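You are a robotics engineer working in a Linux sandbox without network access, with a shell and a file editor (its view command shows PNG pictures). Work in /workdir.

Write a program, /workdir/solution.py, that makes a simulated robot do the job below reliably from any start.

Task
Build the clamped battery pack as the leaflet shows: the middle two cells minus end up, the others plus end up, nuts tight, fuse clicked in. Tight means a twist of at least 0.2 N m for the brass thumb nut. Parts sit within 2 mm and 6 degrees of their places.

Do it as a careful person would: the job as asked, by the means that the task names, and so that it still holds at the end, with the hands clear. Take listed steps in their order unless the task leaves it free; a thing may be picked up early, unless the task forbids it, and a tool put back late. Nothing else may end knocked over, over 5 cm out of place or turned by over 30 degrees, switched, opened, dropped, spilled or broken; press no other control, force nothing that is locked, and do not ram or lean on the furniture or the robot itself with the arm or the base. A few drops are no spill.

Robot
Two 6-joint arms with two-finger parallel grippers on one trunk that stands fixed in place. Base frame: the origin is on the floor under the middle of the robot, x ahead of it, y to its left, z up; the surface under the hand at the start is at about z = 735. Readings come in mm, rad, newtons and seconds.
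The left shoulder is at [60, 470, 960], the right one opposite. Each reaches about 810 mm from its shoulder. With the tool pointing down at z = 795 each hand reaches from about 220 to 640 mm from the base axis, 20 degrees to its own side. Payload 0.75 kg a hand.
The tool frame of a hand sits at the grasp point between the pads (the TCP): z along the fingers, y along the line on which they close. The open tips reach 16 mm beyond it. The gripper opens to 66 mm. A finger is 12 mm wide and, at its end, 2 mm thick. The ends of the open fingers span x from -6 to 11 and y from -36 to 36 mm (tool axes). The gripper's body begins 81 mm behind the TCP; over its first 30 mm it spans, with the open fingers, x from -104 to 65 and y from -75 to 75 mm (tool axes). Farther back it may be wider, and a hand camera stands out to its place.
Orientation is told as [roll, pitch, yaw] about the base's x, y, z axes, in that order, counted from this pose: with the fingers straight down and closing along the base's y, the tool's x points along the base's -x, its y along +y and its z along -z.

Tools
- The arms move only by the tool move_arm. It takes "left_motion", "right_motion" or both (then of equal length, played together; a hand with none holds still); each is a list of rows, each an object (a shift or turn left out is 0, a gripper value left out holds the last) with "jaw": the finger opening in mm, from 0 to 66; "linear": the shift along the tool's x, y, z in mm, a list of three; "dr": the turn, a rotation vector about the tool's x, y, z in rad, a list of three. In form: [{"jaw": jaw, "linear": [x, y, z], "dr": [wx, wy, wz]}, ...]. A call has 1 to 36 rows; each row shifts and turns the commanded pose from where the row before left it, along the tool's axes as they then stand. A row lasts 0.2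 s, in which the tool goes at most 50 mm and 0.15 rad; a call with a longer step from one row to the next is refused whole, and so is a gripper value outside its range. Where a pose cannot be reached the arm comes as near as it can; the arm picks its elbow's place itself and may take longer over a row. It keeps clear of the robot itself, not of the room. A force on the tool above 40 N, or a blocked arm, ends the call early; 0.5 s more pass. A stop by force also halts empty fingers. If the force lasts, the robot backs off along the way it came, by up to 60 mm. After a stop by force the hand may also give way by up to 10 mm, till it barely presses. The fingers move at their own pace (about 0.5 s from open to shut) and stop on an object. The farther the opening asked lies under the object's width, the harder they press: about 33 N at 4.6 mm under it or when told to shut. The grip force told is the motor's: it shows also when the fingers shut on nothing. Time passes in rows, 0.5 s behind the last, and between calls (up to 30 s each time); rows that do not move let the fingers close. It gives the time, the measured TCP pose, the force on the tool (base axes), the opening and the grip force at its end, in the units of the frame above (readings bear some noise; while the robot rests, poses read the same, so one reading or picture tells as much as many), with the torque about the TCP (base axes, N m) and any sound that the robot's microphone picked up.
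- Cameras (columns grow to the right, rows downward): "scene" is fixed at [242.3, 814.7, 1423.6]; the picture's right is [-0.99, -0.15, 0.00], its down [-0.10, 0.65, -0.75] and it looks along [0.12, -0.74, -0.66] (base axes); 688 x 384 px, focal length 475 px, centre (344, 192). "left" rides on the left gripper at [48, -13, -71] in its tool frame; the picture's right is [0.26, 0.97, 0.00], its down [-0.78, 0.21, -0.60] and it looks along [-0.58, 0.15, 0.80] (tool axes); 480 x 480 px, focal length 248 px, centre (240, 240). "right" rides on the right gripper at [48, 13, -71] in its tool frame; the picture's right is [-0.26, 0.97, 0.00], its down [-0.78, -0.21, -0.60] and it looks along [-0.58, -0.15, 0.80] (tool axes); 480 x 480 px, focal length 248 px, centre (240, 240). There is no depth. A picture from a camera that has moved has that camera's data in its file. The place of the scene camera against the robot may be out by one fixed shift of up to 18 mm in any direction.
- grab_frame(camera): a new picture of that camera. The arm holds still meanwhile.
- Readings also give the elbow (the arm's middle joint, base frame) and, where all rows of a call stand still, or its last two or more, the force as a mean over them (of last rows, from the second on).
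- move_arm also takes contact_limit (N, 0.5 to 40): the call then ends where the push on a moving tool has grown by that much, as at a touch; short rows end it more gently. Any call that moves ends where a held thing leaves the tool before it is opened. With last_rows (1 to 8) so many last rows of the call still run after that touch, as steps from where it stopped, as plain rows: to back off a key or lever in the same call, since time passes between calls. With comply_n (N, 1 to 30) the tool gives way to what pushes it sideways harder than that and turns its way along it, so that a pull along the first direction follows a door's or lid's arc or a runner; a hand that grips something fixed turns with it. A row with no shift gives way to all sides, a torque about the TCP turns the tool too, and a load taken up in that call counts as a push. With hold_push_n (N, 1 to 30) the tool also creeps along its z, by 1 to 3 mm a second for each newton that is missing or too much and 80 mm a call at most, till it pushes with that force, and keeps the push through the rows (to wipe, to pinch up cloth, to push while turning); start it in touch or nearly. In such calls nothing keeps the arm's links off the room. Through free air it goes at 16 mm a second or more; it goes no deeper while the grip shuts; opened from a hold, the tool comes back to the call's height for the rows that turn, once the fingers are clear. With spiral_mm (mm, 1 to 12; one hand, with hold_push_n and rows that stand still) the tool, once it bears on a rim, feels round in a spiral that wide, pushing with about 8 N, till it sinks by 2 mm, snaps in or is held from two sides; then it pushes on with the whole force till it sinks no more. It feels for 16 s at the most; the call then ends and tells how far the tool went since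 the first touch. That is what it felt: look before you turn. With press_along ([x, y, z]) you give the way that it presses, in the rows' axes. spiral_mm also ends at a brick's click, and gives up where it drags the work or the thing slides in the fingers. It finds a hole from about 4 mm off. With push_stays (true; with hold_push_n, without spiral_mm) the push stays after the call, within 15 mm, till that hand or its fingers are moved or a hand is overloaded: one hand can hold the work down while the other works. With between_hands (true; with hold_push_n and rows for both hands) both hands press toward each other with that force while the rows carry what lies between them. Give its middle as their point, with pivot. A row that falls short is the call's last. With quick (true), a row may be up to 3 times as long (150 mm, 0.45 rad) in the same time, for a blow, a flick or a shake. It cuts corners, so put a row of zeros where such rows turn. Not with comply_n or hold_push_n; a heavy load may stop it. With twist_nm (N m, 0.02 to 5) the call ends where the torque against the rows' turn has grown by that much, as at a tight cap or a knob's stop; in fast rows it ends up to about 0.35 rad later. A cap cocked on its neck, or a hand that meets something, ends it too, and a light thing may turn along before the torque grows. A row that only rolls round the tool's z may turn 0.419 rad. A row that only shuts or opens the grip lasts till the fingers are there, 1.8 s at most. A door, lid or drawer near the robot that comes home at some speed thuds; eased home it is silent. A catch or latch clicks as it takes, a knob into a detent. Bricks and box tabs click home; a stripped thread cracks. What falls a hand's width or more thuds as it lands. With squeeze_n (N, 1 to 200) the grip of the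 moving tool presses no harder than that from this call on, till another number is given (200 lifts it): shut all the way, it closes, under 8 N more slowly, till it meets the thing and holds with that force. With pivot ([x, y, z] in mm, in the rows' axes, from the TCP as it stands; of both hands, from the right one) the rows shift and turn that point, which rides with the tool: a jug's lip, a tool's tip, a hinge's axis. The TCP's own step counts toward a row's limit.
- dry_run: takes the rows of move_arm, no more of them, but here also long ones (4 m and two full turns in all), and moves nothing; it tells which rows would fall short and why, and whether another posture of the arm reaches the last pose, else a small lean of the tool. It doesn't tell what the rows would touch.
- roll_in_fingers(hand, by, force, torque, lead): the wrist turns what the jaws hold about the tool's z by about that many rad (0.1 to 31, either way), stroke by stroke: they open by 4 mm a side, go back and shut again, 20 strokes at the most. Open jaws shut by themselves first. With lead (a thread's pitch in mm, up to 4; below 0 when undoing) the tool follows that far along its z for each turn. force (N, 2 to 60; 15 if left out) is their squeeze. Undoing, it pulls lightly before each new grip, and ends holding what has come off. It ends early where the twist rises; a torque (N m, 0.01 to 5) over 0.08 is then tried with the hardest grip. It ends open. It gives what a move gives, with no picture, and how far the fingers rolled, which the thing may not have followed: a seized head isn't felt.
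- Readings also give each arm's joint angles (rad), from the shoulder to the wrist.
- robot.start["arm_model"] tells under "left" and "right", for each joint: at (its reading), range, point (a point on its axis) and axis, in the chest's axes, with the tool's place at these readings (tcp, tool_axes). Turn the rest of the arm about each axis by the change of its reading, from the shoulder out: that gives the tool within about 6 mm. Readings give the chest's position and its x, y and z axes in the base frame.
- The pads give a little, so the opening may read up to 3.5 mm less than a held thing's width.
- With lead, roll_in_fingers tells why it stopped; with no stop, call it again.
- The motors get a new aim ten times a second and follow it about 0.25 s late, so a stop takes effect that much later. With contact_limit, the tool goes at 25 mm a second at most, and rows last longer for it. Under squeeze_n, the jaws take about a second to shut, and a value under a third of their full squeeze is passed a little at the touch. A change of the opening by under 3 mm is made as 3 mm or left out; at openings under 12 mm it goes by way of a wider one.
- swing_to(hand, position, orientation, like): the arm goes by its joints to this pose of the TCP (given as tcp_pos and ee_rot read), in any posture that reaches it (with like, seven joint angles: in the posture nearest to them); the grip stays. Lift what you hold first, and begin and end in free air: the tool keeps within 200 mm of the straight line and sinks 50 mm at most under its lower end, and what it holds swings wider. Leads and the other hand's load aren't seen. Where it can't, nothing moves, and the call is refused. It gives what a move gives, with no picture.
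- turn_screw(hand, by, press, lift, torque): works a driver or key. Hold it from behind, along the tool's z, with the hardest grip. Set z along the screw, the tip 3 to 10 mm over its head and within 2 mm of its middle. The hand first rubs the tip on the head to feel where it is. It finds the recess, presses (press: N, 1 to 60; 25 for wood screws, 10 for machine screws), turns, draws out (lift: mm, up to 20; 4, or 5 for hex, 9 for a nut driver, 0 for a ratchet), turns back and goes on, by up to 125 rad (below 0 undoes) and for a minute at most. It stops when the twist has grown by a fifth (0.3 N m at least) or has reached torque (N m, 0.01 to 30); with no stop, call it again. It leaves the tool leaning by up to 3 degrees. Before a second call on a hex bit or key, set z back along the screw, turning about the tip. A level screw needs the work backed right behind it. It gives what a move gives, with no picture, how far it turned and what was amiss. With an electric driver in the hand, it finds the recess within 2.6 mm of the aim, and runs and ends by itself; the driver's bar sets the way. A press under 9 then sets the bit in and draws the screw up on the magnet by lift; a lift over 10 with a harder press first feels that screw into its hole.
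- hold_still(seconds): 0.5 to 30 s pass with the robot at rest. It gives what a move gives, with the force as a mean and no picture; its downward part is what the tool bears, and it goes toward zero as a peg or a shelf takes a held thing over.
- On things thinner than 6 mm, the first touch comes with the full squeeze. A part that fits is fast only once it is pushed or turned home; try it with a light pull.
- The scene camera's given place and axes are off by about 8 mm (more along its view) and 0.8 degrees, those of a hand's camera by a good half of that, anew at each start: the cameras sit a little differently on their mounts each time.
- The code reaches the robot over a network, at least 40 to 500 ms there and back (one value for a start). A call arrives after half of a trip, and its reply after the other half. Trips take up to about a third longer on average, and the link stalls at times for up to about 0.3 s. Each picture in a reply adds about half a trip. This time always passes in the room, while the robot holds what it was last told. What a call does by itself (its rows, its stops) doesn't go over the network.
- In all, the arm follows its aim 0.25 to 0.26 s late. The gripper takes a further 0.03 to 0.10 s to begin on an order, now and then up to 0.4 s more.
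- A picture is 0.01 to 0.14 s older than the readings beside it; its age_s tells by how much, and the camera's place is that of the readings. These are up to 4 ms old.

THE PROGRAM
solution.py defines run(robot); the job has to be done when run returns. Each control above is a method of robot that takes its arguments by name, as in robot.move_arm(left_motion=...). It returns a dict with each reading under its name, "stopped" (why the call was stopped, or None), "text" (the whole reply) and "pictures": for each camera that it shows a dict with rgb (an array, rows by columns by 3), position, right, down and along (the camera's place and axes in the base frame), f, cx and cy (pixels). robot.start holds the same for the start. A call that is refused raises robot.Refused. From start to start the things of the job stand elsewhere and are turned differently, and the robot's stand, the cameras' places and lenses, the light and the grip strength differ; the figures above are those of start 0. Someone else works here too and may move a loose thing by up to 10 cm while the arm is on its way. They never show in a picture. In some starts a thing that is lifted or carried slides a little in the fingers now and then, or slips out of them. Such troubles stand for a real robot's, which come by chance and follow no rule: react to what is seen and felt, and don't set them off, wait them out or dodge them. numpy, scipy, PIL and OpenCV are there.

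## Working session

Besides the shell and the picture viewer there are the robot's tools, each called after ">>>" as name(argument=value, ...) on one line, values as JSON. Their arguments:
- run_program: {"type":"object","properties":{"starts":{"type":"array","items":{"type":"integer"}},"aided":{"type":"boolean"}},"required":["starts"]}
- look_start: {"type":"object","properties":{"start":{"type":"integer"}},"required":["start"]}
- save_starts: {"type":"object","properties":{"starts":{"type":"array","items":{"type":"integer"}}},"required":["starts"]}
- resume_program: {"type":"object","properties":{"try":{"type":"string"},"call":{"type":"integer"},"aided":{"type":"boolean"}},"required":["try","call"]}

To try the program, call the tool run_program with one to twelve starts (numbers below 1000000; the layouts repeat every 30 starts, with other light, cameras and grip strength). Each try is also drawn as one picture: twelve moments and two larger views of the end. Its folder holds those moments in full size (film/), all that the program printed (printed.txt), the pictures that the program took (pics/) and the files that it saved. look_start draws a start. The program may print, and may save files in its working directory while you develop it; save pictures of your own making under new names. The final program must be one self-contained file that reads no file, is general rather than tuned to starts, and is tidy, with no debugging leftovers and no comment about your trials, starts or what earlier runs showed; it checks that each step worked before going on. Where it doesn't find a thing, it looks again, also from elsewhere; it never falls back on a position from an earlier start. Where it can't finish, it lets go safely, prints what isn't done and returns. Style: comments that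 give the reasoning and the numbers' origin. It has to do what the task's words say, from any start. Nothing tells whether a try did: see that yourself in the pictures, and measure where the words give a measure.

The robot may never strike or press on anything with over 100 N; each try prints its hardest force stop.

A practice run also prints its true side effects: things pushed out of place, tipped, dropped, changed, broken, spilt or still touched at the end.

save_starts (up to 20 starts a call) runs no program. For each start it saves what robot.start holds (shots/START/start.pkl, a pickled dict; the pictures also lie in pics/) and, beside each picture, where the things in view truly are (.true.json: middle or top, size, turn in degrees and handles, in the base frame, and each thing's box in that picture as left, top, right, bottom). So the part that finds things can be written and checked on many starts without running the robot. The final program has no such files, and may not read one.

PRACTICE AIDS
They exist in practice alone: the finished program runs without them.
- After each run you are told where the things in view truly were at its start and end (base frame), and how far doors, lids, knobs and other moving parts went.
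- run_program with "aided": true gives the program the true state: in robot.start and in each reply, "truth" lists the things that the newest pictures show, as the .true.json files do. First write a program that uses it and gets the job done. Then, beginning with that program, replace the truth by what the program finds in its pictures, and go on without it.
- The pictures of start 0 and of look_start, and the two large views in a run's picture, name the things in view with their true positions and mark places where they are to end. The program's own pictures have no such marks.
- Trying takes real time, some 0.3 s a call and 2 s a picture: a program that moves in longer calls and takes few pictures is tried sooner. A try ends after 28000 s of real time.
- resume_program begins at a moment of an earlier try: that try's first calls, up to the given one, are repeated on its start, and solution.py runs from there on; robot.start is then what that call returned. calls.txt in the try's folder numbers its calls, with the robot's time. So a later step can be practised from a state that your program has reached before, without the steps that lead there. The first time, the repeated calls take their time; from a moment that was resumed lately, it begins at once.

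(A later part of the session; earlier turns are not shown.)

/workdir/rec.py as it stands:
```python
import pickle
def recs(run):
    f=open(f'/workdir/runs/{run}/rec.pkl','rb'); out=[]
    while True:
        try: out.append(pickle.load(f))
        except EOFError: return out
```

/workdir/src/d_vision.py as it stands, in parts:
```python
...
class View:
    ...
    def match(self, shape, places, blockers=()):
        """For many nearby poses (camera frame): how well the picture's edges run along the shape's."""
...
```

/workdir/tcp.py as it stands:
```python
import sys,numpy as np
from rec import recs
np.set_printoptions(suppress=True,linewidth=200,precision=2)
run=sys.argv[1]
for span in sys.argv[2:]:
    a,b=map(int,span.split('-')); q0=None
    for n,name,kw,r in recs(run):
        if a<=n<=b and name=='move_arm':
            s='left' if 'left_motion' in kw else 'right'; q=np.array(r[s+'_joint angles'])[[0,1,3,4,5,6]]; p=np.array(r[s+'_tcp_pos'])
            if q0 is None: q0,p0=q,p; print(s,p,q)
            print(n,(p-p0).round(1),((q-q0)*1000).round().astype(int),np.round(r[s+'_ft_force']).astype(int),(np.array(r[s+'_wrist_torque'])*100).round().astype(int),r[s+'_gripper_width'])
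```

```bash
cd /workdir && sed -n 1,300p src/g_steps.py
```

```text
# ---------------------------------------------------------------------------
# The job.
# ---------------------------------------------------------------------------
class Task:
    """One part to build in: its seat in the pack, and the height of the rim or the rods' tips that it has to pass."""

    def __init__(self, words, shape, seat, rim):
        self.words, self.shape, self.seat = words, shape, seat
        self.on_rods = shape in (*SLABS, SLEEVE, NUT)
        bottom = carry(seat, shape.skin)[:, 2].min()
        self.gate = rim - bottom                                    # so high over its seat it must be lined up
        self.rise = max(self.gate + 32, ROD_TOP + 22 - bottom)      # from here up it is clear of the pack

    def takes(self, thing):
        """Whether this loose thing will do.  A cell is not turned over: two of the six stand minus end up."""
        return thing.shape is self.shape and thing.seat is None and thing.pose[2, 2] * self.seat[2, 2] > -0.5


CLAMPED = 91.0     # the top of the terminal plate, which the nuts bear on
THREAD = 6.0       # a nut slips onto its rod till it is so far over that
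LEAD = 1.0         # and then goes down by this much a turn
TWIST = 0.33       # N m: the 0.2 that the task asks, and room for the error of the reading
STROKE = 4.4       # the roll of the wrist in one stroke, well within its range
# The leaflet's steps.  Each seat's height is the sum of the parts under it.
TASKS = [
    Task('narrow plate into the base', NARROW, flat(-24, 0, 10), 12),
    Task('wide plate into the base', WIDE, flat(12, 0, 10), 12),
    Task('lower frame', LOWER, flat(0, 0, 14), ROD_TOP),
    *(Task('cell, minus end up', CELL, flat(x, y, 14) @ END_OVER_END, 26) for x, y in SLOTS if x == 0),
    *(Task('cell, plus end up', CELL, flat(x, y, 14), 26) for x, y in SLOTS if x != 0),
    *(Task('sleeve', SLEEVE, flat(x, 0, 26), ROD_TOP) for x in (-ROD_X, ROD_X)),
    Task('upper frame', UPPER, flat(0, 0, 72), ROD_TOP),
    Task('wide plate into the upper frame', WIDE, flat(-12, 0, 79), 81),
    Task('narrow plate into the upper frame', NARROW, flat(24, 0, 79), 81),
    Task('terminal plate', TERMINAL, flat(0, 0, 83), ROD_TOP),
    *(Task('nut', NUT, flat(x, 0, CLAMPED + THREAD), ROD_TOP) for x in (-ROD_X, ROD_X)),
    Task('fuse', FUSE, flat(0, 0, 92), 102),
]
# How far a thing may sit from where it is believed to in the fingers: along x, along z, and turned about y.
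AS_TAKEN = (1.7, 0.7, 0.015)       # it still stands at its known height
AS_CARRIED = (0.3, 3.3, 0.09)      # it can have slid down or tipped
AFTER_A_SLIP = (2.5, 4.1, 0.15)
# Where a part that does not go in is tried next: again at the middle, then on two rings round it.
SEARCH = [(0, 0), (0, 0), *circle(0.9)[::3], *circle(1.7)[1::2]]


def looking(x, y, z, yaw, lean):
    """Hand pose whose camera looks toward `yaw`, with the fingers leaning that way; angles in degrees."""
    return pose((x, y, z), rot(Z * yaw * DEG) @ rot(-Y * lean * DEG) @ POINT_DOWN)


PARKED = {'left': looking(310, 470, 980, 0, -10), 'right': looking(310, -470, 980, 0, -10)}
# These cover the bench from two sides at least, and vary every joint for the sake of the calibration.
SURVEY = {'left': [(300, 400, 950, 0, -10), (470, 380, 940, -10, -10), (440, 150, 940, -25, -8), (290, 130, 950, -20, -10),
                   (380, 90, 930, 50, -5), (400, 250, 930, -110, 0), (520, 120, 930, -50, 12)],
          'right': [(300, -260, 950, 0, -10), (420, -100, 940, 20, 0), (290, -40, 950, 15, -8), (340, -40, 930, 95, 0),
                    (370, 40, 920, 60, 18), (480, -30, 920, 45, 18), (400, -100, 920, -45, 0)]}


class Job:
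    def __init__(self, robot):
        self.robot = robot
        self.arms = [Arm(robot, 'left'), Arm(robot, 'right')]
        self.world = World(self.arms)
        self.built = []          # the things in the pack, from the base up
        self.pack = None         # the pack's pose

    # ----- moving and looking -----

    def look(self, arm):
        if arm.held:
            arm.held.pose = arm.hand @ arm.held.grip
        return View(self.robot.grab_frame(camera=arm.side)['pictures'][arm.side], arm)

    def travel(self, arm, hand, jaw=None):
        """Go to a pose by a clear way, with the other arm parked."""
        for other in self.arms:
            if other is not arm and norm((other.hand - PARKED[other.side])[:3, 3]) > 40:
                other.follow(route(self.world, other, PARKED[other.side]))
        if jaw is not None and abs(jaw - arm.jaw) < 1:
            jaw = None
        arm.command = None       # over thousands of rows the summed command drifts, so it is set anew
        if not arm.follow(route(self.world, arm, hand), jaw=jaw):
            raise Trouble(f'the {arm.side} arm was stopped on its way')

    def survey(self):
        """Learn where the cameras and the hands truly are, and find all the parts."""
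        world, views = self.world, []
        for arm in self.arms:
            arm.jump(arm.joints_for(PARKED[arm.side]))
        for arm in self.arms:
            self.travel(arm, looking(*SURVEY[arm.side][0]))
            fingers = []
            for jaw in (20, 35, 50):
                arm.grip(jaw)
                fingers.append(self.look(arm))
            arm.mount = find_mount(fingers, arm.sign)
            own = []
            for place in SURVEY[arm.side]:
                self.travel(arm, looking(*place), WIDEST)
                own.append(self.look(arm))
            arm.wood = find_wood(own)
            views += own
        world.find_bearings(views)
        for shape in COUNTS:
            world.discover(shape, views)
            if shape in (TERMINAL, CELL, FUSE):
                world.calibrate()
        world.chart(views)
        for shape in COUNTS:
            if shape in world.missing():
                self.search(shape)

    def views_of(self, point, count=2):
        """Pictures of a point on the bench from 170 mm off, from sides as different as can be had."""
        point = np.append(point[:2], TABLE)
        hands = np.array([looking(*point, *angles) @ pose((20, 0, -170)) for angles in grid(range(0, 360, 30), [0, 15, 30])])
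        arm = min(self.arms, key=lambda arm: np.sort(strain(arm, hands))[4])
        costs, points = strain(arm, hands), np.vstack([self.world.solids(None), self.world.relief])
        costs += [(30 - room(arm, hand, WIDEST, points)) / 3 for hand in hands]
        views = []
        while len(views) < count and costs.min() < np.inf:
            hand = hands[costs.argmin()]
            self.travel(arm, hand, WIDEST)
            views.append(self.look(arm))
            costs += 3 * (1 + hands[:, :3, 0] @ hand[:3, 0]) ** 2
        return views

    def searching(self, likely):
        """Pictures from round a likely point, then from all over the bench."""
        points = sorted(grid([340, 520], [-220, -40, 140, 320]), key=lambda point: norm(point - likely[:2]))
        return (self.views_of(point) for point in [likely] + points)

    def search(self, shape):
        """Look until all things of a shape are known again."""
        for views in self.searching(self.world.last_seen.get(shape, (420, 100))):
            self.world.review(views)
            if shape not in self.world.missing():
                return
        raise Trouble(f'a {shape.name} is nowhere to be seen')

    def find_pack(self):
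        """Measure the pack's pose anew.  Someone may have shifted it, but is taken not to have turned it round."""
        deck, height = self.deck, self.deck.seat[2, 3]
        usual = next(stance for stance in STANCES if stance.shape is deck.shape)
        raised = Stance(deck.shape, usual.rests, [(name, z + height, *rest) for name, z, *rest in usual.pattern])
        loose = [thing for thing in self.world.things if thing.seat is None]
        for views in self.searching(self.pack[:3, 3]):
            fits = []
            for view in views:
                for pack in [self.pack] + view.candidates(raised, loose)[:4]:
                    pack = pack @ EITHER_WAY[int(pack[:3, 0] @ self.pack[:3, 0] < 0)]
                    others = [(thing.shape, pack @ thing.seat) for thing in self.built if thing is not deck]
                    fits.append(view.sight(deck.shape, pack @ deck.seat, 10, 1.5, blockers=others))
            fit = best_of(fit for fit in fits if good(fit, 0.7, 0.25))
            if fit:
                return self.move_pack(fit.pose @ inv(deck.seat))
        raise Trouble('the pack is nowhere to be seen')

    # ----- taking and setting down -----

    def pick(self, thing, move):
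        """Take a thing as planned.  Tells whether it did; if not, what is known of the thing has changed."""
        arm, world, planned = move.arm, self.world, thing.pose
        skew = inv(planned) @ move.start
        jaw = opening(move.width + 20 * norm(rotvec(skew)))
        self.travel(arm, move.start @ move.grip @ pose(-Z * HOVER), jaw)
        view = self.look(arm)
        fit = world.sight(view, thing, 8, sink=1.5)
        if not good(fit, 0.7, 0.25):
            world.forget(thing)
            return False
        thing.pose = levelled(fit.pose, planned)
        if world.orient(thing, [view]):
            return False
        if thing in world.stays and norm((thing.pose - planned)[:3, 3]) < 4:
            thing.fits.append(fit)
            world.calibrate()
        world.touch(thing)
        thing.pose = pose(fit.pose[:3, 3], levelled(fit.pose, planned)[:3, :3])
        hand = thing.pose @ skew @ move.grip
        arm.land(hand, 1.5, 0.6 if thing.shape in (NARROW, WIDE) else 1.2, -hand[:3, 2] * 10)
        arm.grip(0)
        if not -4.5 < arm.jaw - move.width < 2:       # the pads give by up to 3.5 mm
            arm.grip(jaw)
            arm.line(hand @ pose(-Z * HOVER))
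            return False
        # Closing has centred the thing between the fingers and squared it to them.
        off = unstep(inv(hand) @ arm.hand) * (1, 0, 1, 0, 1, 0)
        arm.held, arm.clasp, thing.grip = thing, arm.jaw, inv(move.grip @ step(off))
        self.check_held(self.look(arm), AS_TAKEN)
        arm.line(drawn_in(arm, pose(Z * 30) @ arm.hand))
        return True

    def check_held(self, view, doubt=AS_CARRIED):
        """Measure anew how the thing sits in the fingers.  Tells whether the picture showed that."""
        arm, thing = view.arm, view.arm.held
        blockers = self.world.blockers(thing, thing.pose)
        fit = view.sight_held(thing.shape, thing.grip, doubt, blockers)
        if not good(fit, 0.7, 0.1):
            wider = view.sight_held(thing.shape, thing.grip, AFTER_A_SLIP, blockers)
            if good(wider, max(0.65, fit.share + 0.1 if fit else 0), 0.1):
                fit = wider
        if good(fit, 0.5, 0.1):
            thing.pose, thing.grip = fit.pose, inv(arm.hand) @ fit.pose
        return good(fit, 0.5, 0.1)

    def let_go(self, arm):
        """Open the fingers as far as the neighbours allow."""
        thing, hand = arm.held, arm.hand
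        points = self.world.solids(thing)
        points = points[points[:, 2] > hand[2, 3] + 1.5]
        jaws = [opening(arm.jaw + 1.5, play) for play in (20, 14, 9, PLACE_PLAY)]
        thing.pose, thing.grip, arm.held = hand @ thing.grip, None, None
        arm.grip(next((jaw for jaw in jaws if room(arm, hand, jaw, points) > 3), jaws[-1]))

    def set_down(self, thing, move):
        """Stand the held thing on the bench, and see that it stands there."""
        arm = move.arm
        self.travel(arm, drawn_in(arm, pose(Z * 35) @ move.end @ inv(thing.grip)))
        self.check_held(self.look(arm))
        hand = move.end @ inv(thing.grip)
        arm.line(pose(Z * 8) @ hand)
        arm.line(pose(-Z * 2) @ hand, 3)
        self.let_go(arm)
        thing.pose = levelled(thing.pose, move.end)
        arm.line(hand @ pose(-Z * HOVER))
        fit = self.world.sight(self.look(arm), thing, 6)
        if good(fit, 0.7, 0.25):
            thing.pose, thing.fits = levelled(fit.pose, move.end), [fit]
            self.world.stays.append(thing)
        else:
            self.world.forget(thing)

    def put_down(self, arm):
        """Stand the held thing on the nearest free spot that suits the way it is held."""
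        thing, world = arm.held, self.world
        spots = np.vstack([world.spots(thing, rest, 16) for rest in rests_on_bench(thing.shape)])
        if thing.shape.ends == 0:
            spots = (spots[:, None] @ GRIPS[thing.shape].turns).reshape(-1, 4, 4)
        hands, points = spots @ inv(thing.grip), np.vstack([world.solids(thing), world.relief])
        costs = strain(arm, hands) + norm(hands[:, :2, 3] - arm.hand[:2, 3], axis=1) / 200
        best = min(np.argsort(costs)[:300:3],
                   key=lambda k: costs[k] + 8 * math.exp(-room(arm, hands[k], opening(arm.jaw), points) / 8))
        self.set_down(thing, Move(0, arm, end=spots[best]))

    # ----- the pack -----

    def move_pack(self, pack):
        self.pack = pack
        for thing in self.built:
            thing.pose = pack @ thing.seat

    @property
    def deck(self):
        """The uppermost big part in the pack, which is what shows best of it."""
        return [thing for thing in self.built if thing.shape in SLABS][-1]

    def sight_pack(self, view, on_rods, span=None):
        """Measure the pack's pose: afresh within `span` mm, or else as a small correction."""
        world, deck = self.world, self.deck
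        blockers = world.blockers(deck, deck.pose)
        if span:
            fit = world.sight(view, deck, span, sink=1.5)
        else:
            fit = view.refine(deck.shape, deck.pose, spread(0.7, (0.003, 0.003, 0.006)), blockers)
        if not good(fit, 0.65, 0.15):
            return False
        self.move_pack(fit.pose @ inv(deck.seat))
        if on_rods and deck.shape is not BASE:      # the frames have 0.6 mm of play on the rods
            blockers = [(thing.shape, thing.pose) for thing in self.built[1:] + [view.arm.held] if thing]
            fit = view.refine(RODS, self.pack, spread((0.5, 0.5, 0.2), (0.001, 0.001, 0.008)), blockers)
            if good(fit, 0.5, 0.02):
                self.move_pack(fit.pose)
        return True

    def vantage(self, view, hand):
        """A pose near this one from which the pack shows well past the fingers and what they hold."""
        arm, deck = view.arm, self.deck
        mount = inv(arm.hand) @ view.camera

        def worth(at):
            camera = inv(at @ mount)
            others = [(thing.shape, camera @ thing.pose) for thing in self.built if thing is not deck]
            others.append((arm.held.shape, inv(mount) @ arm.held.grip))
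            weights = view.outline(deck.shape, camera @ deck.pose, others)[3]
            return min(weights.sum(), 220) - 0.6 * norm((at - hand)[:3, 3]) if arm.reaches(at, 0.02) else -np.inf

        across = [-90, -60, -30, 0, 30, 60, 90]
        return max(pose(grid(across, across, [0])) @ hand, key=worth)

    def aim(self, arm, task, span=None):
        """See in one picture how the thing is held and where the pack stands.  Tells which of the two it showed."""
        view = self.look(arm)
        return self.check_held(view), self.sight_pack(view, task.on_rods, span)

    def miss(self, thing, at=None):
        """How far a thing's middle is from its seat, in the pack's axes."""
```

```bash
cd /workdir && sed -n 300,560p src/g_steps.py; cat p_dev.py
```

```text
        """How far a thing's middle is from its seat, in the pack's axes."""
        return carry(inv(self.pack) @ (thing.pose if at is None else at), thing.shape.middle) - carry(thing.seat, thing.shape.middle)

    def build_in(self, task, thing, move):
        """Bring the held thing to its seat and let go of it there."""
        arm = move.arm
        thing.seat = inv(self.pack) @ move.end

        def over(height, aside=(0, 0)):
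            """The hand's pose that holds the thing so high over its seat.  A plate levels itself as it drops."""
            grip = pose(thing.grip[:3, 3], inv(move.grip)[:3, :3]) if task.shape in PLATES else thing.grip
            return self.pack @ pose((*aside, height)) @ thing.seat @ inv(grip)

        view = self.look(arm)
        seen_before = self.check_held(view)
        self.travel(arm, self.vantage(view, drawn_in(arm, over(task.rise))))
        seen, pack_seen = self.aim(arm, task, 8)
        if not pack_seen:
            raise Trouble('the pack is not where it was')
        if not (seen or seen_before) or not arm.reaches(np.array([over(0), over(task.gate + 8)]), -0.01).all():
            raise Trouble(f'the {task.shape.name} sits askew in the fingers')
        arm.line(drawn_in(arm, over(task.rise)), 15)
        arm.line(over(task.gate + 30))
        self.aim(arm, task)
        if task.shape in PLATES:
            self.lay(arm, task, over)
        else:
            (self.plug if task.shape is FUSE else self.insert)(arm, task, over)
            self.let_go(arm)
        arm.line(pose(Z * 45) @ arm.hand, 6)
        seated = self.shows_seated(self.look(arm), task, thing)
        self.raise_hands()
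        if not seated:
            raise Trouble(f'the {task.shape.name} does not show in its seat')

    def raise_hands(self):
        """Raise a hand that is at the pack till it and its load are clear of the rods and the fuse."""
        for arm in self.arms:
            lowest = carry(arm.hand @ arm.held.grip, arm.held.shape.skin)[:, 2].min() if arm.held else arm.hand[2, 3]
            if lowest < TABLE + ROD_TOP + 25 and norm((arm.hand - self.pack)[:2, 3]) < 110:
                arm.line(drawn_in(arm, pose(Z * (TABLE + ROD_TOP + 30 - lowest)) @ arm.hand), 6)

    def shows_seated(self, view, task, thing):
        """Whether a picture shows the thing in its seat.  If so, it is part of the pack from now on."""
        self.sight_pack(view, task.on_rods, 4)
        seat = self.pack @ thing.seat
        fit = view.sight(thing.shape, seat, 3, 2.5, 0.03, self.world.blockers(thing, seat))
        self.check_seated(task, thing, fit)
        # One picture tells the height to 2 mm or so; a part that is hung up stands 7 mm high or more.
        if not good(fit, 0.6, 0.2) or norm(self.miss(thing, fit.pose) / (3, 3, 4)) > 1:
            return False
        self.built.append(thing)
        self.move_pack(self.pack)
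        return True

    def check_seated(self, task, thing, fit):
        pass

    def lay(self, arm, task, over):
        """Let a plate drop the last few mm into its pocket, which has 1 mm of play all round.

        Touching the ridge with it would drag the light base along.
        """
        plate = arm.held
        for _ in range(4):
            for _ in range(4):
                arm.land(over(4.5), 0.45, 1.5, tries=6)
                self.aim(arm, task)
                if np.abs(self.miss(plate)[:2]).max() < 0.5:
                    break
            grip = plate.grip
            self.let_go(arm)
            view = self.look(arm)
            self.sight_pack(view, False, 3)
            fit = view.sight(plate.shape, self.pack @ plate.seat, 3, 0.15, 0.003, self.world.blockers(plate, plate.pose))
            self.check_seated(task, plate, fit)
            if not good(fit, 0.5, 0.3):
                break
            if np.abs(self.miss(plate, fit.pose)[:2]).max() < 0.85:
                return
            # It lies with one edge on the ridge.  Take it again, with the fingertips just over that.
            plate.pose, plate.grip = pose(Z) @ fit.pose, grip
            arm.land(over(1.3, self.miss(plate)[:2]), 1.5, 0.6)
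            arm.grip(0)
            arm.held, plate.grip = plate, pose((*(inv(arm.hand) @ plate.pose)[:3, 3] * (1, 0, 1),), grip[:3, :3])
            self.check_held(self.look(arm), (1.7, 1.0, 0.05))
        raise Trouble(f'the {plate.shape.name} does not lie in its pocket')

    def insert(self, arm, task, over):
        """Lower the held thing into its hole or over the rods.  Where it is stopped, lift it and try beside."""
        for aside in SEARCH:
            arm.land(over(task.gate + 3, aside), 0.7, 2)
            if self.sink(arm, task, lambda height: over(height, aside)):
                return
            arm.line(over(task.gate + 8), 6)
            self.aim(arm, task)
        raise Trouble(f'the {task.shape.name} does not go in')

    def plug(self, arm, task, over):
        """Set the fuse's blades into the slot and push, harder each time, till it clicks."""
        for aside in SEARCH:
            for _ in range(3):
                arm.land(over(task.gate + 3, aside), 0.5, 2, tries=6)
                self.aim(arm, task)
                if norm(self.miss(arm.held)[:2] - aside) < 0.6:
                    break
            arm.line(over(task.gate - 6, aside), 3)
            rest = arm.joints
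            for force in (5, 10, 16, 22, 28):       # push fits take 24 N at most
                arm.push(rest, -Z * force)
                clicked = 'click' in arm.heard
                self.note(arm, force, over)
                if clicked:
                    break
            arm.push(arm.joints, np.zeros(3))
            if clicked:
                return
            arm.line(over(task.gate + 8), 6)
            self.aim(arm, task)
        raise Trouble('the fuse does not click in')

    def sink(self, arm, task, over):
        """Go down to the seat in stages, so that a jam builds up no more than about 15 N.  Tells whether it got there."""
        levels = np.linspace(max(task.gate - 4.5, 0), -1, int(task.gate / 9) + 2)
        for level in levels:
            arm.line(over(level), 3.5)
            short = (arm.hand - over(max(level, 0)))[2, 3]
            # The arm bends under a load, so its readings show only part of the way that it falls short.
            if short + max(arm.force[2] - 4, 0) / 3 * (level > 2) > (3 if level in levels[[0, -1]] else 4.5):
                return False
            if level == levels[0] and task.shape in SLABS:       # stopped on one rod only, it tips in the fingers
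                self.check_held(self.look(arm))
                if angle_between(arm.held.pose[:3, 2], self.pack[:3, 2]) > 3 * DEG:
                    return False
        return True

    def choose(self, task):
        """A thing for a task, a move for it, and whether that ends in the pack or on the way there."""
        if task.shape in self.world.missing():
            self.search(task.shape)
        world, seat, rise = self.world, self.pack @ task.seat, task.gate + 30
        things = [thing for thing in world.things if task.takes(thing)]
        # Where no hand gets square to a thing, the fingers come askew and turn it as they close.
        for skew in np.array([0, 10, -10, 20, -20]) * DEG:
            starts = {thing: pose(thing.middle, rot(Z * skew)) @ pose(-thing.middle) @ thing.pose for thing in things}
            options = [(thing, plan_move(world, thing, starts[thing], seat, rise), True) for thing in things]
            if min((move.cost for _, move, _ in options if move), default=np.inf) > RELAY_COST + 3:
                thing = min(things, key=lambda thing: norm(thing.middle - seat[:3, 3]))
                options.append((thing, plan_relay(world, thing, starts[thing], seat, rise), False))
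            if any(move for _, move, _ in options):
                return min((option for option in options if option[1]), key=lambda option: option[1].cost)
        raise Trouble(f'no hand can take the {task.shape.name}')

    def recover(self, thing, arm, task=None):
        """After any trouble: get the hand free, and learn where the thing and the pack now are."""
        near_pack = self.built and norm((arm.hand - self.pack)[:2, 3]) < 110
        if arm.held and not arm.holds():
            thing.pose, thing.grip, arm.held = arm.hand @ thing.grip, None, None
        if near_pack:
            self.raise_hands()
        if arm.held:
            thing.seat = None
            self.put_down(arm)
        else:
            self.world.forget(thing)
        if self.built:
            self.find_pack()
        if thing.seat is not None:      # it may be in its seat after all, or have fallen into it
            if near_pack and any(self.shows_seated(view, task, thing) for view in self.views_of(self.pack[:3, 3], 3)):
                self.world.things.append(thing)
            else:
                thing.seat = None

    def attempt(self, thing, move, task=None):
        """Take a thing, and either build it in for a task or set it down elsewhere."""
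        try:
            if self.pick(thing, move):
                self.build_in(task, thing, move) if task else self.set_down(thing, move)
        except Trouble as trouble:
            print(f'Trouble: {trouble}.')
            self.recover(thing, move.arm, task)

    def do(self, task):
        for _ in range(8):
            thing, move, final = self.choose(task)
            self.attempt(thing, move, task if final else None)
            if thing in self.built:
                return
        raise Trouble(f'the {task.shape.name} could not be built in')

    def place_base(self):
        """Bring the base to where both hands can work on it."""
        for _ in range(5):
            if BASE in self.world.missing():
                self.search(BASE)
            base = self.world.all(BASE)[0]
            move = plan_site(self.world, base, TASKS)
            if not move:
                self.world.touch(base)
                base.seat, self.built, self.pack = pose(), [base], base.pose
                return
            self.attempt(base, move)
        raise Trouble('the base could not be moved within reach')

    # ----- the nuts -----

    def turn(self, nut, angle, push, piece, limit):
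        """Turn a nut by one stroke of the wrist, as Arm.twist does.  Gives the angle and the twist as they ended."""
        arm = min(self.arms, key=lambda arm: norm(nut.middle - shoulder(arm.sign)))

        def wound_up(height):
            """The hand round the nut, so much above its usual grip, with the wrist rolled back."""
            at, grip = pose(Z * height) @ nut.pose, GRIPS[NUT].hands[0, 0]
            return at @ flat(0, 0, 0, STROKE / 2 - arm.sign * arm.joints_for(at @ grip)[5]) @ grip

        try:
            if norm((arm.hand - wound_up(0))[:3, 3]) < 25:       # it is there from the last stroke
                arm.follow(sweep([arm.joints, arm.joints_for(wound_up(15))]))
            else:
                self.raise_hands()
                self.travel(arm, wound_up(HOVER), opening(NUT_WIDTH))
            if not self.sight_pack(self.look(arm), False, 6):
                raise Trouble('the pack is not where it was')
            arm.land(wound_up(4.5), 0.7, 1.2)       # high on the rim, as the pads slide down it a little
            arm.grip(0)
            if abs(arm.jaw - NUT_WIDTH + 1) > 3:
                raise Trouble('the fingers have missed the nut')
            turned, felt = arm.twist(min(angle, STROKE), push, piece, limit)
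            arm.grip(opening(NUT_WIDTH))
            arm.line(pose(Z * 10) @ arm.hand, 5)
        except Trouble as trouble:
            print(f'Trouble: {trouble}.')
            arm.grip(opening(NUT_WIDTH))
            self.raise_hands()
            self.find_pack()
            return 0, 0
        nut.seat[2, 3] = max(nut.seat[2, 3] - LEAD * turned / (2 * math.pi), CLAMPED)
        self.move_pack(self.pack)
        return turned, felt

    def tighten(self):
        """Run both nuts down, then tighten them by turns: one alone would tip the terminal plate.

        Only its friction on the bench keeps the pack from turning along, so the hand presses it down.
        """
        nuts = [thing for thing in self.built if thing.shape is NUT]
        for nut in nuts:
            for _ in range(16):
                angle = (nut.seat[2, 3] - CLAMPED) / LEAD * 2 * math.pi
                if angle > 0.5:
                    self.turn(nut, angle, 10, 0.7, 0.22)
        # Once a nut bears, its twist grows by 0.1 N m in 0.2 rad.  It is tight if a fresh grip hardly turns it.
        tight = 0
        for stroke, limit in enumerate([TWIST] * 14 + [TWIST - 0.06] * 8):       # weak fingers slip before the first
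            turned, felt = self.turn(nuts[stroke % 2], 2, 24, 0.2, limit)
            tight = tight + 1 if felt > limit and turned < 0.7 else 0
            if tight == 2:
                break
        self.raise_hands()
        return tight == 2
import pickle,copyreg,traceback,os,time,json,sys
_SH={s.name:s for s in list(COUNTS)+[RODS,WELL]}
class _P(pickle.Pickler):
    def persistent_id(s,o):
        if isinstance(o,Shape) and o.name in _SH: return o.name
        if isinstance(o,Rec): return 'robot'
def _load(f,robot):
    class U(pickle.Unpickler):
        def persistent_load(s,p): return robot if p=='robot' else _SH[p]
        def find_class(s,m,n): return globals()[n] if n in('Job','Arm','World','Thing','Fit','Move') else super().find_class(m,n)
    return U(f).load()
class _P2(_P):
    def reducer_override(s,o):
        if type(o).__name__ in('Job','Arm','World','Thing','Fit','Move'): return (copyreg._reconstructor,(dict,dict,{'__cls':type(o).__name__}),None,None,iter(o.__dict__.items()))
        return NotImplemented
def _thaw(o,seen):
    if id(o) in seen: return seen[id(o)]
    if isinstance(o,dict) and '__cls' in o:
        x=seen[id(o)]=object.__new__(globals()[o['__cls']]); x.__dict__.update({k:_thaw(v,seen) for k,v in o.items() if k!='__cls'}); return x
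    if isinstance(o,list):
        x=seen[id(o)]=[]; x+=[_thaw(v,seen) for v in o]; return x
    return o
def thaw(path,robot):
    k,n,j=_load(open(path,'rb'),robot); return k,n,_thaw(j,{})
class Rec:
    Refused=Exception
    def __init__(s,robot): s.r=robot; s.start=robot.start; s.n=0; s.f=open('rec.pkl','wb'); s.Refused=robot.Refused; s.dump('start',{},robot.start); s.t=0
    def dump(s,name,kw,rep):
        rep=dict(rep); rep['pictures']={c:{k:v for k,v in p.items() if k!='rgb'} for c,p in (rep.get('pictures') or {}).items()}; pickle.dump((s.n,name,kw,rep),s.f); s.f.flush()
    def __getattr__(s,name):
        def call(**kw):
            s.n+=1; rep=getattr(s.r,name)(**kw); s.dump(name,kw,rep); s.t=rep.get('t',s.t)
            if rep.get('heard'): LOG('NOTE heard',name,rep['heard'])
            if rep.get('stopped') or 'out of reach' in rep['text'] or 'would meet' in rep['text']: LOG('!!',name,rep.get('stopped'),'' if rep.get('stopped') else rep['text'][:160].replace('\n',' '))
            return rep
        return call
R=None; LOGF=None
def LOG(*a,loud=False):
    t=' '.join(np.array2string(np.asarray(x,float),precision=1,suppress_small=True,separator=',').replace(' ','') if isinstance(x,(np.ndarray,tuple)) else ('%.2f'%x if isinstance(x,float) else str(x)) for x in a)
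    LOGF.write(f'{R.n:4d} {R.t:6.0f} {t}\n'); LOGF.flush()
    if loud: print(R.n,t)
def six(T): v=unstep(T); return np.r_[v[:3],v[3:]/DEG]
def wrapm(cls,name,before=None,after=None):
    f=getattr(cls,name)
    def g(s,*a,**k):
        c=before(s,*a,**k) if before else None
        r=f(s,*a,**k)
        if after: after(s,c,r,*a,**k)
        return r
    setattr(cls,name,g)
FITS=[]; TQ=[]
def _fit(v,c,r,shape,guess,prior,blockers=(),*a,**k): v.__dict__.setdefault('drawn',[]).append((shape,r,blockers)); FITS[:]=FITS[-3:]+[(shape.name,r)]
def fs(k=-1): n,f=FITS[k]; return f'{n[:4]}:'+('%.2f/%.2f'%(f.share,f.shown) if f else 'None')
def instrument():
    wrapm(View,'fit',after=_fit)
    wrapm(Arm,'land',lambda s,*a,**k:R.n,lambda s,c,r,hand,*a,**k:LOG('  land',r,R.n-c,(s.hand-hand)[:3,3],'F',s.force))
    wrapm(Arm,'line',None,lambda s,c,r,hand,pace=10,**k:pace<5 and LOG('  line z%.1f'%(hand[2,3]-TABLE),(s.hand-hand)[:3,3],'F',s.force))
    wrapm(Arm,'grip',None,lambda s,c,r,j,**k:LOG('  grip',float(j),s.jaw))
    wrapm(Job,'recover',lambda s,t,*a:LOG(' RECOVER',t.shape.name,str(sys.exc_info()[1])[:90],loud=True))
    wrapm(Job,'find_pack',lambda s:s.pack,lambda s,c,r:LOG(' FINDPACK',six(inv(c)@s.pack)))
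    wrapm(World,'forget',lambda s,t:LOG(' FORGET',t.shape.name,t.middle))
    wrapm(Job,'check_held',lambda s,v,*a:v.arm.held.grip,lambda s,c,r,v,*a:LOG('  held',r,fs(),six(v.arm.held.grip@inv(c))))
    wrapm(Job,'sight_pack',lambda s,*a,**k:s.pack,lambda s,c,r,*a,**k:LOG('  pack',r,fs(-2),fs(),six(inv(c)@s.pack)))
    wrapm(Job,'check_seated',lambda s,task,thing,fit,*a:LOG('  seated',fs(),fit and s.miss(thing,fit.pose),fit and six(inv(s.pack@thing.seat)@fit.pose)[3:]))
    wrapm(Job,'pick',lambda s,t,m:(LOG(' pick',t.shape.name,t.middle,m.arm.side,'cost',float(m.cost),'w',float(m.width),'lean %.0f'%(angle_between((t.pose@m.grip)[:3,2],-Z)/DEG),'to',m.end[:3,3]),t.pose)[1],lambda s,c,r,t,m:LOG('  picked',r,fs(),(t.pose-c)[:3,3]))
    wrapm(Job,'aim',None,lambda s,c,r,arm,*a:LOG('  miss',s.miss(arm.held)))
    wrapm(Job,'sink',None,lambda s,c,r,*a:LOG('  sink',r))
    wrapm(Job,'search',lambda s,sh,*a:LOG(' SEARCH',sh.name,loud=True))
    wrapm(Job,'set_down',lambda s,t,m:LOG(' set_down',m.end[:3,3],'%.0f'%(yaw_of(m.end)/DEG)))
    wrapm(Arm,'twist',lambda s,*a:(TQ.clear(),s.hand)[1],lambda s,c,r,*a:LOG('  twist %.2f'%r[0],' '.join('%d'%(100*t[0]) for t in TQ[1:-1]),'F',TQ[-2][1].round(),(TQ[-2][2]-c)[:3,3]))
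    wrapm(Arm,'play',None,lambda s,*a,**k:TQ.append((s.torque[2],s.force,s.hand)))
    Job.note=lambda s,arm,f,over:LOG('  push',f,(arm.hand-over(0))[:3,3],'F',arm.force,arm.heard)
    wrapm(Job,'turn',None,lambda s,c,r,n,a,*b:LOG(' turn',n.seat[:3,3],s.pack[:2,3],'%.0f'%(yaw_of(s.pack)/DEG)))
    wrapm(Job,'vantage',None,lambda s,c,r,v,h:LOG('  vantage',rot(-Z*yaw_of(h))@(r-h)[:3,3]))
def save(job,k):
    with open(f'ck{k}.pkl','wb') as f: _P2(f).dump((k,R.n,job))
def dostep(job,k): job.survey() if k==-2 else job.place_base() if k==-1 else job.tighten() if k==17 else job.do(TASKS[min(k,17)])
def run(robot):
    global R,LOGF
    R=Rec(robot); LOGF=open('log.txt','w'); instrument(); cfg=json.load(open('/workdir/dev.json')); t0=time.process_time()
    try:
        k0=-2
        if robot.start['t']>1:
            k0,R.n,job=thaw(cfg['resume'],R)
            for a in job.arms: a.read(robot.start)
        else: job=Job(R)
        for k in range(k0,cfg.get('upto',19)):
            if k>-2: save(job,k)
            LOG('STEP',k,TASKS[k].words if 0<=k<17 else '')
            dostep(job,k)
        save(job,k+1)
    except Exception as e:
        LOG('FAIL',k,repr(e),loud=True); LOGF.write(traceback.format_exc()); LOGF.flush()
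```

```bash
cd /workdir && export OMP_NUM_THREADS=1 OPENBLAS_NUM_THREADS=1; grep -n 'STEP\|!!' runs/030_start6/log.txt | head -20; grep -A60 'STEP 18' runs/030_start6/log.txt | cut -c1-150; python3 tcp.py 030_start6 1280-1302
```

```text
1: 457      0 STEP 15 nut
37: 501   1077 STEP 16 nut
67: 539   1152 STEP 17 
380:1244   2604 STEP 18 
637:1616   3496 !! move_arm None t: 3495.9 left_tcp_pos: [314.0, 466.8, 997.4] left_ee_rot: [-0.021, 0.178, -0.045] left_ft_force: [-0.3, 0.1, 0.3] left_wrist_torque: [0.0, 0.0, -0.03] left_gri
639:1618   3498 !! move_arm None t: 3498.2 left_tcp_pos: [314.0, 466.8, 997.4] left_ee_rot: [-0.021, 0.178, -0.045] left_ft_force: [0.4, 0.8, 0.6] left_wrist_torque: [-0.01, 0.02, -0.02] left_g
641:1620   3500 !! move_arm None t: 3500.3 left_tcp_pos: [314.0, 466.8, 997.4] left_ee_rot: [-0.021, 0.178, -0.045] left_ft_force: [0.9, 0.0, 0.4] left_wrist_torque: [-0.01, -0.02, -0.02] left_
643:1622   3502 !! move_arm None t: 3502.5 left_tcp_pos: [314.0, 466.8, 997.4] left_ee_rot: [-0.021, 0.178, -0.045] left_ft_force: [0.6, -0.3, 0.4] left_wrist_torque: [0.01, -0.01, 0.02] left_g
645:1624   3505 !! move_arm None t: 3504.6 left_tcp_pos: [314.0, 466.8, 997.4] left_ee_rot: [-0.021, 0.178, -0.045] left_ft_force: [-0.4, 0.1, 0.8] left_wrist_torque: [-0.02, 0.02, -0.02] left_
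647:1626   3507 !! move_arm None t: 3506.7 left_tcp_pos: [314.0, 466.8, 997.4] left_ee_rot: [-0.021, 0.178, -0.045] left_ft_force: [0.1, -0.8, 0.8] left_wrist_torque: [-0.01, -0.03, 0.0] left_g
649:1629   3511 !! move_arm None t: 3511.0 left_tcp_pos: [314.0, 466.8, 997.4] left_ee_rot: [-0.021, 0.178, -0.045] left_ft_force: [-0.1, 0.2, 0.2] left_wrist_torque: [-0.03, 0.0, 0.01] left_gr
655:1634   3531 !! move_arm None t: 3531.0 left_tcp_pos: [314.0, 466.8, 997.4] left_ee_rot: [-0.021, 0.178, -0.045] left_ft_force: [-0.3, -1.1, 0.0] left_wrist_torque: [0.01, 0.01, -0.01] left_
1244   2604 STEP 18 
1244   2604  pick fuse [628.3,-80.5,756.] right cost 44.66 w 8.70 lean 54 to [322.4,97.6,826.6]
1249   2624  FORGET fuse [628.3,-80.5,756.]
1249   2624   picked False fuse:0.69/0.71 [0.,0.,0.]
1249   2624  SEARCH fuse
1258   2649  pick fuse [625.2,-78.8,756.] right cost 45.32 w 8.70 lean 47 to [322.4,97.6,826.6]
1265   2679   land True 1 [0.3,-0.8,-1.1] F [-14.8,-6.3,4.7]
1266   2680   grip 0.00 7.80
1267   2680   held True fuse:0.98/0.42 [-0.,0.1,0.2,-1.4,-0.2,-0.3]
1268   2683   picked True fuse:0.98/0.42 [4.,-2.1,0.5]
1269   2683   held True fuse:0.99/0.42 [-0.2,-0.1,0.5,0.3,-0.6,-0.]
1269   2683   vantage [-53.5,40.5,0.]
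1274   2705   held True fuse:0.83/0.40 [-0.4,0.3,-1.,1.3,-2.9,-0.1]
1274   2705   pack True fuse:0.83/0.40 term:0.94/0.72 [-0.7,0.1,0.5,-0.1,-0.1,-0.2]
1274   2705   miss [-54.3,38.9,39.8]
1277   2709   held True fuse:0.82/0.34 [-0.3,0.1,0.3,-1.1,-0.3,-0.3]
1277   2709   pack True fuse:0.82/0.34 term:0.93/0.23 [0.2,0.5,-0.4,0.,0.,0.2]
1277   2709   miss [0.2,-0.4,37.9]
1278   2711   land True 1 [-0.3,0.2,-2.] F [0.6,1.7,2.4]
1279   2711   held True fuse:0.90/0.43 [-0.3,-0.1,-0.4,0.7,-2.,-0.3]
1279   2711   pack True fuse:0.90/0.43 term:0.92/0.30 [-0.1,0.1,-0.6,0.,-0.,0.1]
1279   2711   miss [-0.9,0.4,11.6]
1284   2720   land True 5 [-0.7,0.2,0.3] F [0.6,3.,2.4]
1285   2720   held True fuse:0.96/0.35 [-0.2,0.,0.4,-0.5,0.4,-0.5]
1285   2720   pack True fuse:0.96/0.35 term:0.93/0.29 [0.2,0.1,0.3,-0.,-0.,0.]
1285   2720   miss [-0.5,0.1,12.5]
1286   2722   line z115.9 [0.3,0.5,6.] F [-3.3,2.7,10.3]
1287   2725   push 5 [0.5,0.7,9.9] F [-2.7,2.2,8.7] 
1288   2727   push 10 [0.6,0.6,9.7] F [-2.6,0.6,10.7] 
1289   2729   push 16 [0.6,0.5,9.6] F [-1.9,-0.2,10.] 
1290   2731   push 22 [0.7,0.4,9.5] F [-3.3,-0.7,9.6] 
1291   2733   push 28 [0.7,0.3,9.5] F [-2.3,-1.1,10.4] 
1294   2737   held True fuse:0.98/0.40 [-0.2,-0.1,0.4,0.5,0.1,-0.2]
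1294   2737   pack True fuse:0.98/0.40 term:0.96/0.23 [0.8,0.8,0.4,-0.,-0.,0.2]
1294   2737   miss [6.2,7.4,55.8]
1300   2753   land False 6 [1.7,6.3,44.] F [-0.5,-1.1,3.5]
1301   2753   held True fuse:0.99/0.44 [-0.1,-0.1,0.4,0.3,0.3,0.3]
1301   2753   pack True fuse:0.99/0.44 term:0.95/0.24 [-0.1,0.1,0.1,0.,0.,-0.]
1301   2753   miss [3.2,6.1,57.]
1307   2769   land False 6 [1.,7.8,46.] F [0.,2.8,1.7]
1308   2769   held True fuse:0.97/0.35 [-0.2,-0.,0.5,-0.5,0.6,-0.1]
1308   2769   pack True fuse:0.97/0.35 term:0.98/0.24 [0.,-0.1,0.,0.,0.,-0.]
1308   2769   miss [2.8,7.7,59.1]
1314   2786   land False 6 [1.8,7.1,45.2] F [-0.7,-0.4,2.7]
1315   2786   held True fuse:0.97/0.40 [-0.4,0.2,-0.9,0.6,-3.,-0.1]
1315   2786   pack True fuse:0.97/0.40 term:0.96/0.23 [-0.2,0.2,-0.1,0.,0.,0.]
1315   2786   miss [2.1,6.5,58.6]
1316   2791   line z117.3 [4.4,12.6,51.4] F [-1.6,-14.1,1.5]
1317   2793   push 5 [7.,16.3,64.6] F [0.4,5.3,-4.1] 
1318   2795   push 10 [5.,17.1,64.4] F [0.1,2.2,-2.2] 
1319   2797   push 16 [3.9,15.4,60.4] F [0.9,4.5,0.3] 
1320   2800   push 22 [2.1,14.2,56.3] F [-0.8,-3.8,2.] 
1321   2802   push 28 [1.3,12.,45.1] F [0.,3.2,3.1] 
1324   2807   held True fuse:0.97/0.33 [-0.2,0.,0.3,-0.5,0.1,-0.4]
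1324   2807   pack False fuse:0.97/0.33 term:0.92/0.08 [0.,-0.,0.,-0.,-0.,0.]
1324   2807   miss [8.2,8.9,69.2]
1330   2824   land False 6 [1.4,7.5,45.5] F [-0.7,0.8,2.3]
1331   2824   held True fuse:0.97/0.46 [-0.1,-0.2,0.3,0.9,0.2,0.7]
1331   2824   pack True fuse:0.97/0.46 term:0.95/0.23 [0.1,-0.1,0.,-0.,0.,-0.]
1331   2824   miss [3.9,7.8,58.6]
1337   2840   land False 6 [2.1,4.9,42.3] F [-2.,-8.5,2.7]
right [303.7  94.2 867.2] [ 1.41  0.87  1.11 -1.05  1.07 -1.37]
1280 [0. 0. 0.] [0 0 0 0 0 0] [ 0 -4  3] [-6  5 -3] 7.8
1281 [-1.6  2.9  2.6] [  1   0 -10   3   2  -5] [0 3 2] [-16   1 -18] 7.8
1282 [-1.6  2.6  1.2] [  1   2 -10   2   2   0] [1 2 3] [ -7   3 -15] 7.8
1283 [-1.5  1.2  0.3] [ 1  2 -8  9  6 -7] [-1 -5  3] [-15   0 -19] 7.8
1284 [-1.3  1.9  2.1] [ 1 -1 -5  0  0  0] [1 3 2] [-12  -1 -17] 7.8
1286 [-0.9  2.5 -0.7] [  1   0   4 -14 -12  20] [-3  3 10] [-26 -17 -36] 7.8
1287 [-0.8  2.6 -0.8] [  1   0   6 -18 -14  23] [-3  2  9] [-23 -15 -31] 7.8
1288 [-0.7  2.5 -1. ] [  1   0   7 -18 -14  23] [-3  1 11] [-19 -18 -25] 7.8
1289 [-0.6  2.3 -1.1] [  1   0   7 -19 -14  23] [-2  0 10] [-21 -15 -31] 7.8
1290 [-0.5  2.3 -1.2] [  1   0   9 -19 -15  23] [-3 -1 10] [-18 -20 -27] 7.8
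1291 [-0.5  2.2 -1.2] [  1   0   9 -19 -15  23] [-2 -1 10] [-18 -19 -23] 7.8
1292 [ 4.2 11.4 34.8] [  3 -38  -7 -73 -15  27] [ 1  2 -3] [ 0  2 -2] 7.8
1293 [ 3.5 10.4 44.7] [  3 -59  -8 -54  -7   0] [1 1 0] [11 -2 20] 7.8
1295 [ 4.2 13.  49.7] [  3 -55 -28 -51   0   4] [ 0 -5  2] [ -5   1 -14] 7.8
1296 [ 2.2 12.  51.1] [  5 -64 -14 -58  -3  16] [-1  3  2] [ -9  -4 -19] 7.8
1297 [ 1.  11.3 50.3] [  7 -71   0 -54 -12  18] [0 2 2] [-10   2 -22] 7.8
1298 [ 1.2 10.5 47.5] [  7 -68   4 -60 -10  23] [0 4 3] [-12   1 -21] 7.8
1299 [-0.3  9.7 46.9] [  8 -69   7 -60  -8  25] [-1 -1  2] [-16   1 -22] 7.8
1300 [ 0.6  8.6 46.2] [  8 -71  14 -65  -7  35] [ 0 -1  4] [-10   0 -23] 7.8
1302 [ 2.9 14.  51.8] [  5 -55 -38 -40   7  -8] [0 1 3] [-10   3 -22] 7.8
```

```bash
cd /workdir && cat ed.py lg.py rp.py ck.py tcp.py an.py build.py; ls runs | tr '\n' ' '; df -h . | tail -1
```

```text
def sub(f,a,b,n=1):
    f=f if '/' in f or f.startswith('p_') else __import__('glob').glob(f'/workdir/src/{f}_*.py')[0]
    s=open(f).read(); assert s.count(a)==n,(f,a,s.count(a)); open(f,'w').write(s.replace(a,b))
def cut(f,a,b,new):
    f=f if '/' in f or f.startswith('p_') else __import__('glob').glob(f'/workdir/src/{f}_*.py')[0]
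    s=open(f).read(); i=s.index(a); j=s.index(b,i) if b else len(s); open(f,'w').write(s[:i]+new+s[j:])
import sys,re
run=sys.argv[1]; a,b=(int(x) for x in sys.argv[2:4]); k=-9; drop=sys.argv[4:] 
for l in open(f'/workdir/runs/{run}/log.txt'):
    m=re.match(r'\s*\d+\s+\d+ STEP (-?\d+)',l)
    if m: k=int(m.group(1))
    if a<=k<=b and re.match(r'\s*\d+\s+\d+ ',l) and not any(d in l for d in drop+['vantage']):
        p=l.split(None,2)+[""]; print(p[0],re.sub(r'(?<=\d)\.(?=[,\]])','',re.sub(r'-0\.(?=[,\]])','0',p[2].rstrip())).replace('True','T').replace('False','NO')[:150])
"""replay(run,k0,k1): rerun the run's own solution.py on its recorded replies; gives namespace and views"""
import glob,pickle,os,cv2,numpy as np,io
from rec import recs
from mont import mont
np.set_printoptions(suppress=True,linewidth=200,precision=2)
def replay(run,k0,k1=None,src=None):
    d=f'/workdir/runs/{run}'; G={}; exec(compile(open(src or d+'/solution.py').read(),'sol','exec'),G); RR=recs(run)
    pics=[p for p in sorted(glob.glob(d+'/pics/*.png'),key=lambda p:int(os.path.basename(p).split('_')[0])) if not os.path.basename(p).startswith('000')]
    grabs=[r for r in RR if r[1]=='grab_frame']; pics=pics[-len(grabs):]; files={r[0]:p for r,p in zip(grabs,pics)}; by={r[0]:r for r in RR}
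    class F:
        Refused=Exception; n=0; t=0; start=RR[0][3]
        def __getattr__(s,name):
            def call(**kw):
                s.n+=1; n,nm,k,rep=by[s.n]; assert nm==name,(s.n,nm,name); s.t=rep.get('t',s.t)
                for c,p in rep['pictures'].items(): p['rgb']=cv2.imread(files[n])[...,::-1].copy()
                return rep
            return call
    R=G['R']=F(); G['LOGF']=io.StringIO(); G['instrument'](); V={}
    def keep(s,c,r,arm): V[R.n]=r; r.cam=r.camera; r.held=arm.held and (arm.held.shape,arm.held.grip); r.file=files[R.n]
    G['wrapm'](G['Job'],'look',after=keep)
    if k0==-2: job=G['Job'](R)
    else: k,R.n,job=G['thaw'](f'{d}/ck{k0}.pkl',R)
    try:
        for k in range(k0,k1 if k1 is not None else k0+1): G['dostep'](job,k) if 'dostep' in G else job.survey() if k==-2 else job.place_base() if k==-1 else job.do(G['TASKS'][k])
    except Exception as e: print('ended',repr(e))
    return G,job,V
COL=[(0,255,0),(255,0,255),(0,200,255),(255,255,0),(255,0,0)]
def show(v,which=None,size=600,crop=None,dots=True):
    items=[x for x in getattr(v,'drawn',[]) if x[1] and (which is None or x[0].name in which)]
    UV=[v.outline(sh,f.place,bl)[1] for sh,f,bl in items]
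    if crop is None and UV:
        uv=np.vstack(UV); lo,hi=uv.min(0)-10,uv.max(0)+10; side=(hi-lo).max(); lo=(lo+hi-side)/2
    elif crop in(None,0): lo,side=np.zeros(2),480
    else: lo,side=np.array(crop[:2]),crop[2]
    M=np.array([[-1,0,lo[0]+side],[0,-1,lo[1]+side]])*(size/side); im=cv2.warpAffine(v.rgb,M,(size,size),flags=cv2.INTER_CUBIC)
    for k,uv in enumerate(UV if dots else []):
        for p in uv@M[:,:2].T+M[:,2]: cv2.circle(im,tuple((p*16).astype(int)),14,COL[k%5],-1,cv2.LINE_AA,4)
    return im
def sheet(V,ns,cols=3,size=520,out='v/a.png',**k): mont([show(V[n],size=size,**k) for n in ns],ns,out,cols,size)
def keep(run,V): pickle.dump({n:dict(rgb=v.rgb,f=v.focal,c=v.centre,joints=v.joints,jaw=v.jaw,err=v.arm.errors,mount=v.arm.mount,wood=v.arm.wood,side=v.arm.side,held=v.held and (v.held[0].name,v.held[1]),drawn=[(s.name,f and f.place,[(o.name,p) for o,p in b]) for s,f,b in getattr(v,'drawn',[])]) for n,v in V.items()},open(f'/workdir/v/V_{run}.pkl','wb'))
"""load a checkpoint into the CURRENT source"""
from lib import *
exec(open('/workdir/p_dev.py').read().split('class Rec:')[0]); 
class Rec: pass
def job_at(run,k): return thaw(f'/workdir/runs/{run}/ck{k}.pkl',None)[2]
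import sys,numpy as np
from rec import recs
np.set_printoptions(suppress=True,linewidth=200,precision=2)
run=sys.argv[1]
for span in sys.argv[2:]:
    a,b=map(int,span.split('-')); q0=None
    for n,name,kw,r in recs(run):
        if a<=n<=b and name=='move_arm':
            s='left' if 'left_motion' in kw else 'right'; q=np.array(r[s+'_joint angles'])[[0,1,3,4,5,6]]; p=np.array(r[s+'_tcp_pos'])
            if q0 is None: q0,p0=q,p; print(s,p,q)
            print(n,(p-p0).round(1),((q-q0)*1000).round().astype(int),np.round(r[s+'_ft_force']).astype(int),(np.array(r[s+'_wrist_torque'])*100).round().astype(int),r[s+'_gripper_width'])
"""anomalies in runs: an.py 018"""
import sys,re,glob,numpy as np
for d in sorted(glob.glob(f'/workdir/runs/{sys.argv[1]}_start'+(sys.argv[2] if len(sys.argv)>2 else '*'))):
    print('==',d[-11:]); k=-2; out=[]; sinks={}
    for l in open(d+'/log.txt'):
        m=re.match(r'\s*(\d+)\s+\d+ +(\S+)(.*)',l)
        if not m: continue
        n,w,r=m.groups(); v=re.search(r'\[([^\]]*)\]',r); v=np.array([float(x) for x in v.group(1).split(',')]) if v and re.fullmatch(r'[-\d.,e+]+',v.group(1)) else None
        r=re.sub(r'(?<=\d)\.(?=[,\]])','',r).replace('True','T').replace('False','NO')
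        if w=='STEP': k=int(r.split()[0])
        elif w=='held' and ('NO' in r or abs(v[2])>1.5 or abs(v[0])>2.2 or abs(v[4])>3): out.append(f'{k}:{n} held{r}')
        elif w=='sink' and 'NO' in r: sinks[k]=sinks.get(k,0)+1
        elif w=='picked' and ('NO' in r or np.abs(v).max()>4.5): out.append(f'{k}:{n} picked{r}')
        elif w=='pack' and v is not None and (np.abs(v[:3]).max()>2.5 or abs(v[5])>1.5): out.append(f'{k}:{n} pack{r}')
        elif w=='seated' and (v is None or np.abs(v).max()>2.2 or float(re.search(r':([\d.]+)/',r).group(1))<.7): out.append(f'{k}:{n} seated{r}')
        elif w=='set_down': out.append(f'{k}:{n} relay')
        elif w in('RECOVER','FAIL','FORGET','SEARCH','!!','NOTE'): out.append(f'{k}:{n} {w}{r[:70]}')
    print('; '.join(out)); print('  sinkNO',sinks)
import sys,glob
parts=sorted(glob.glob('/workdir/src/[a-y]_*.py'))
s=''.join(open(p).read() for p in parts)
for extra in sys.argv[1:]: s+='\n\n'+open('/workdir/'+extra).read()
open('/workdir/solution.py','w').write(s)
003_start1 004_start0 005_start0 006_start0 007_start22 007_start27 007_start9 008_start20 009_start20 009_start50 010_start0 010_start1 010_start10 010_start11 010_start2 010_start3 010_start4 010_start5 010_start6 010_start7 010_start8 010_start9 011_start12 011_start13 012_start12 013_start12 013_start13 014_start11 014_start7 015_start11 015_start7 016_start11 017_start11 017_start7 018_start1 018_start2 018_start3 018_start4 018_start5 018_start6 019_start6 020_start6 021_start6 022_start6 023_start6 024_start6 025_start6 026_start6 027_start6 028_start6 029_start6 030_start6 /dev/vda        252G  3.4G   78G   5% /
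```

```bash
cd /workdir && export OMP_NUM_THREADS=1 OPENBLAS_NUM_THREADS=1; python3 - <<'E'
from rec import recs
import numpy as np,re
for n,name,kw,r in recs('030_start6'):
    if n in(1286,1287,1288,1291,1292):
        rows=kw['right_motion']; print(n,len(rows),np.sum([x['linear'] for x in rows],0),np.sum([x['dr'] for x in rows],0)); t=r['text']; print('   ',[l for l in t.split('\n') if not re.match(r'(left_|right_|chest|t:)',l)], r['right_joint angles'])
    if n in(1616,): t=r['text']; print('   ',[l for l in t.split('\n') if not re.match(r'(left_|right_|chest|t:)',l)], r['right_joint angles'])
E
```

```text
1286 4 [-7.2  1.7  5.9] [ 0.0077 -0.0065  0.0092]
    ["right joints allow a turn about the tool's z of: [4.363, -1.571]"] [1.415, 0.874, 0.0, 1.119, -1.068, 1.054, -1.347]
1287 6 [-4.2  1.1 -0.5] [-0.0132 -0.0094 -0.0048]
    ["right joints allow a turn about the tool's z of: [0.0, -1.571]"] [1.415, 0.874, 0.0, 1.121, -1.072, 1.052, -1.344]
1288 6 [-9.9  3.   4.8] [-0.0107 -0.0161 -0.0078]
    ["right joints allow a turn about the tool's z of: [0.0, -1.571]"] [1.415, 0.874, 0.0, 1.122, -1.072, 1.052, -1.344]
1291 6 [-10.4   3.3   5.4] [-0.0124 -0.0178 -0.0064]
    ["right joints allow a turn about the tool's z of: [0.0, -1.571]"] [1.415, 0.874, 0.0, 1.124, -1.073, 1.051, -1.344]
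1292 6 [ 63.5 -18.6 -33.7] [0.0748 0.0997 0.0516]
    ["right joints allow a turn about the tool's z of: [4.363, -1.571]"] [1.417, 0.836, 0.0, 1.108, -1.127, 1.051, -1.34]
    ["right hand out of reach, approached as far as the arm can: row 20 (row 20: the arm would meet the robot's body; short by 3.0 mm and 0.017 rad)", "right joints allow a turn about the tool's z of: [4.014, -2.094]"] [1.468, 0.887, 0.0, 1.18, -1.585, 1.175, -0.981]
```

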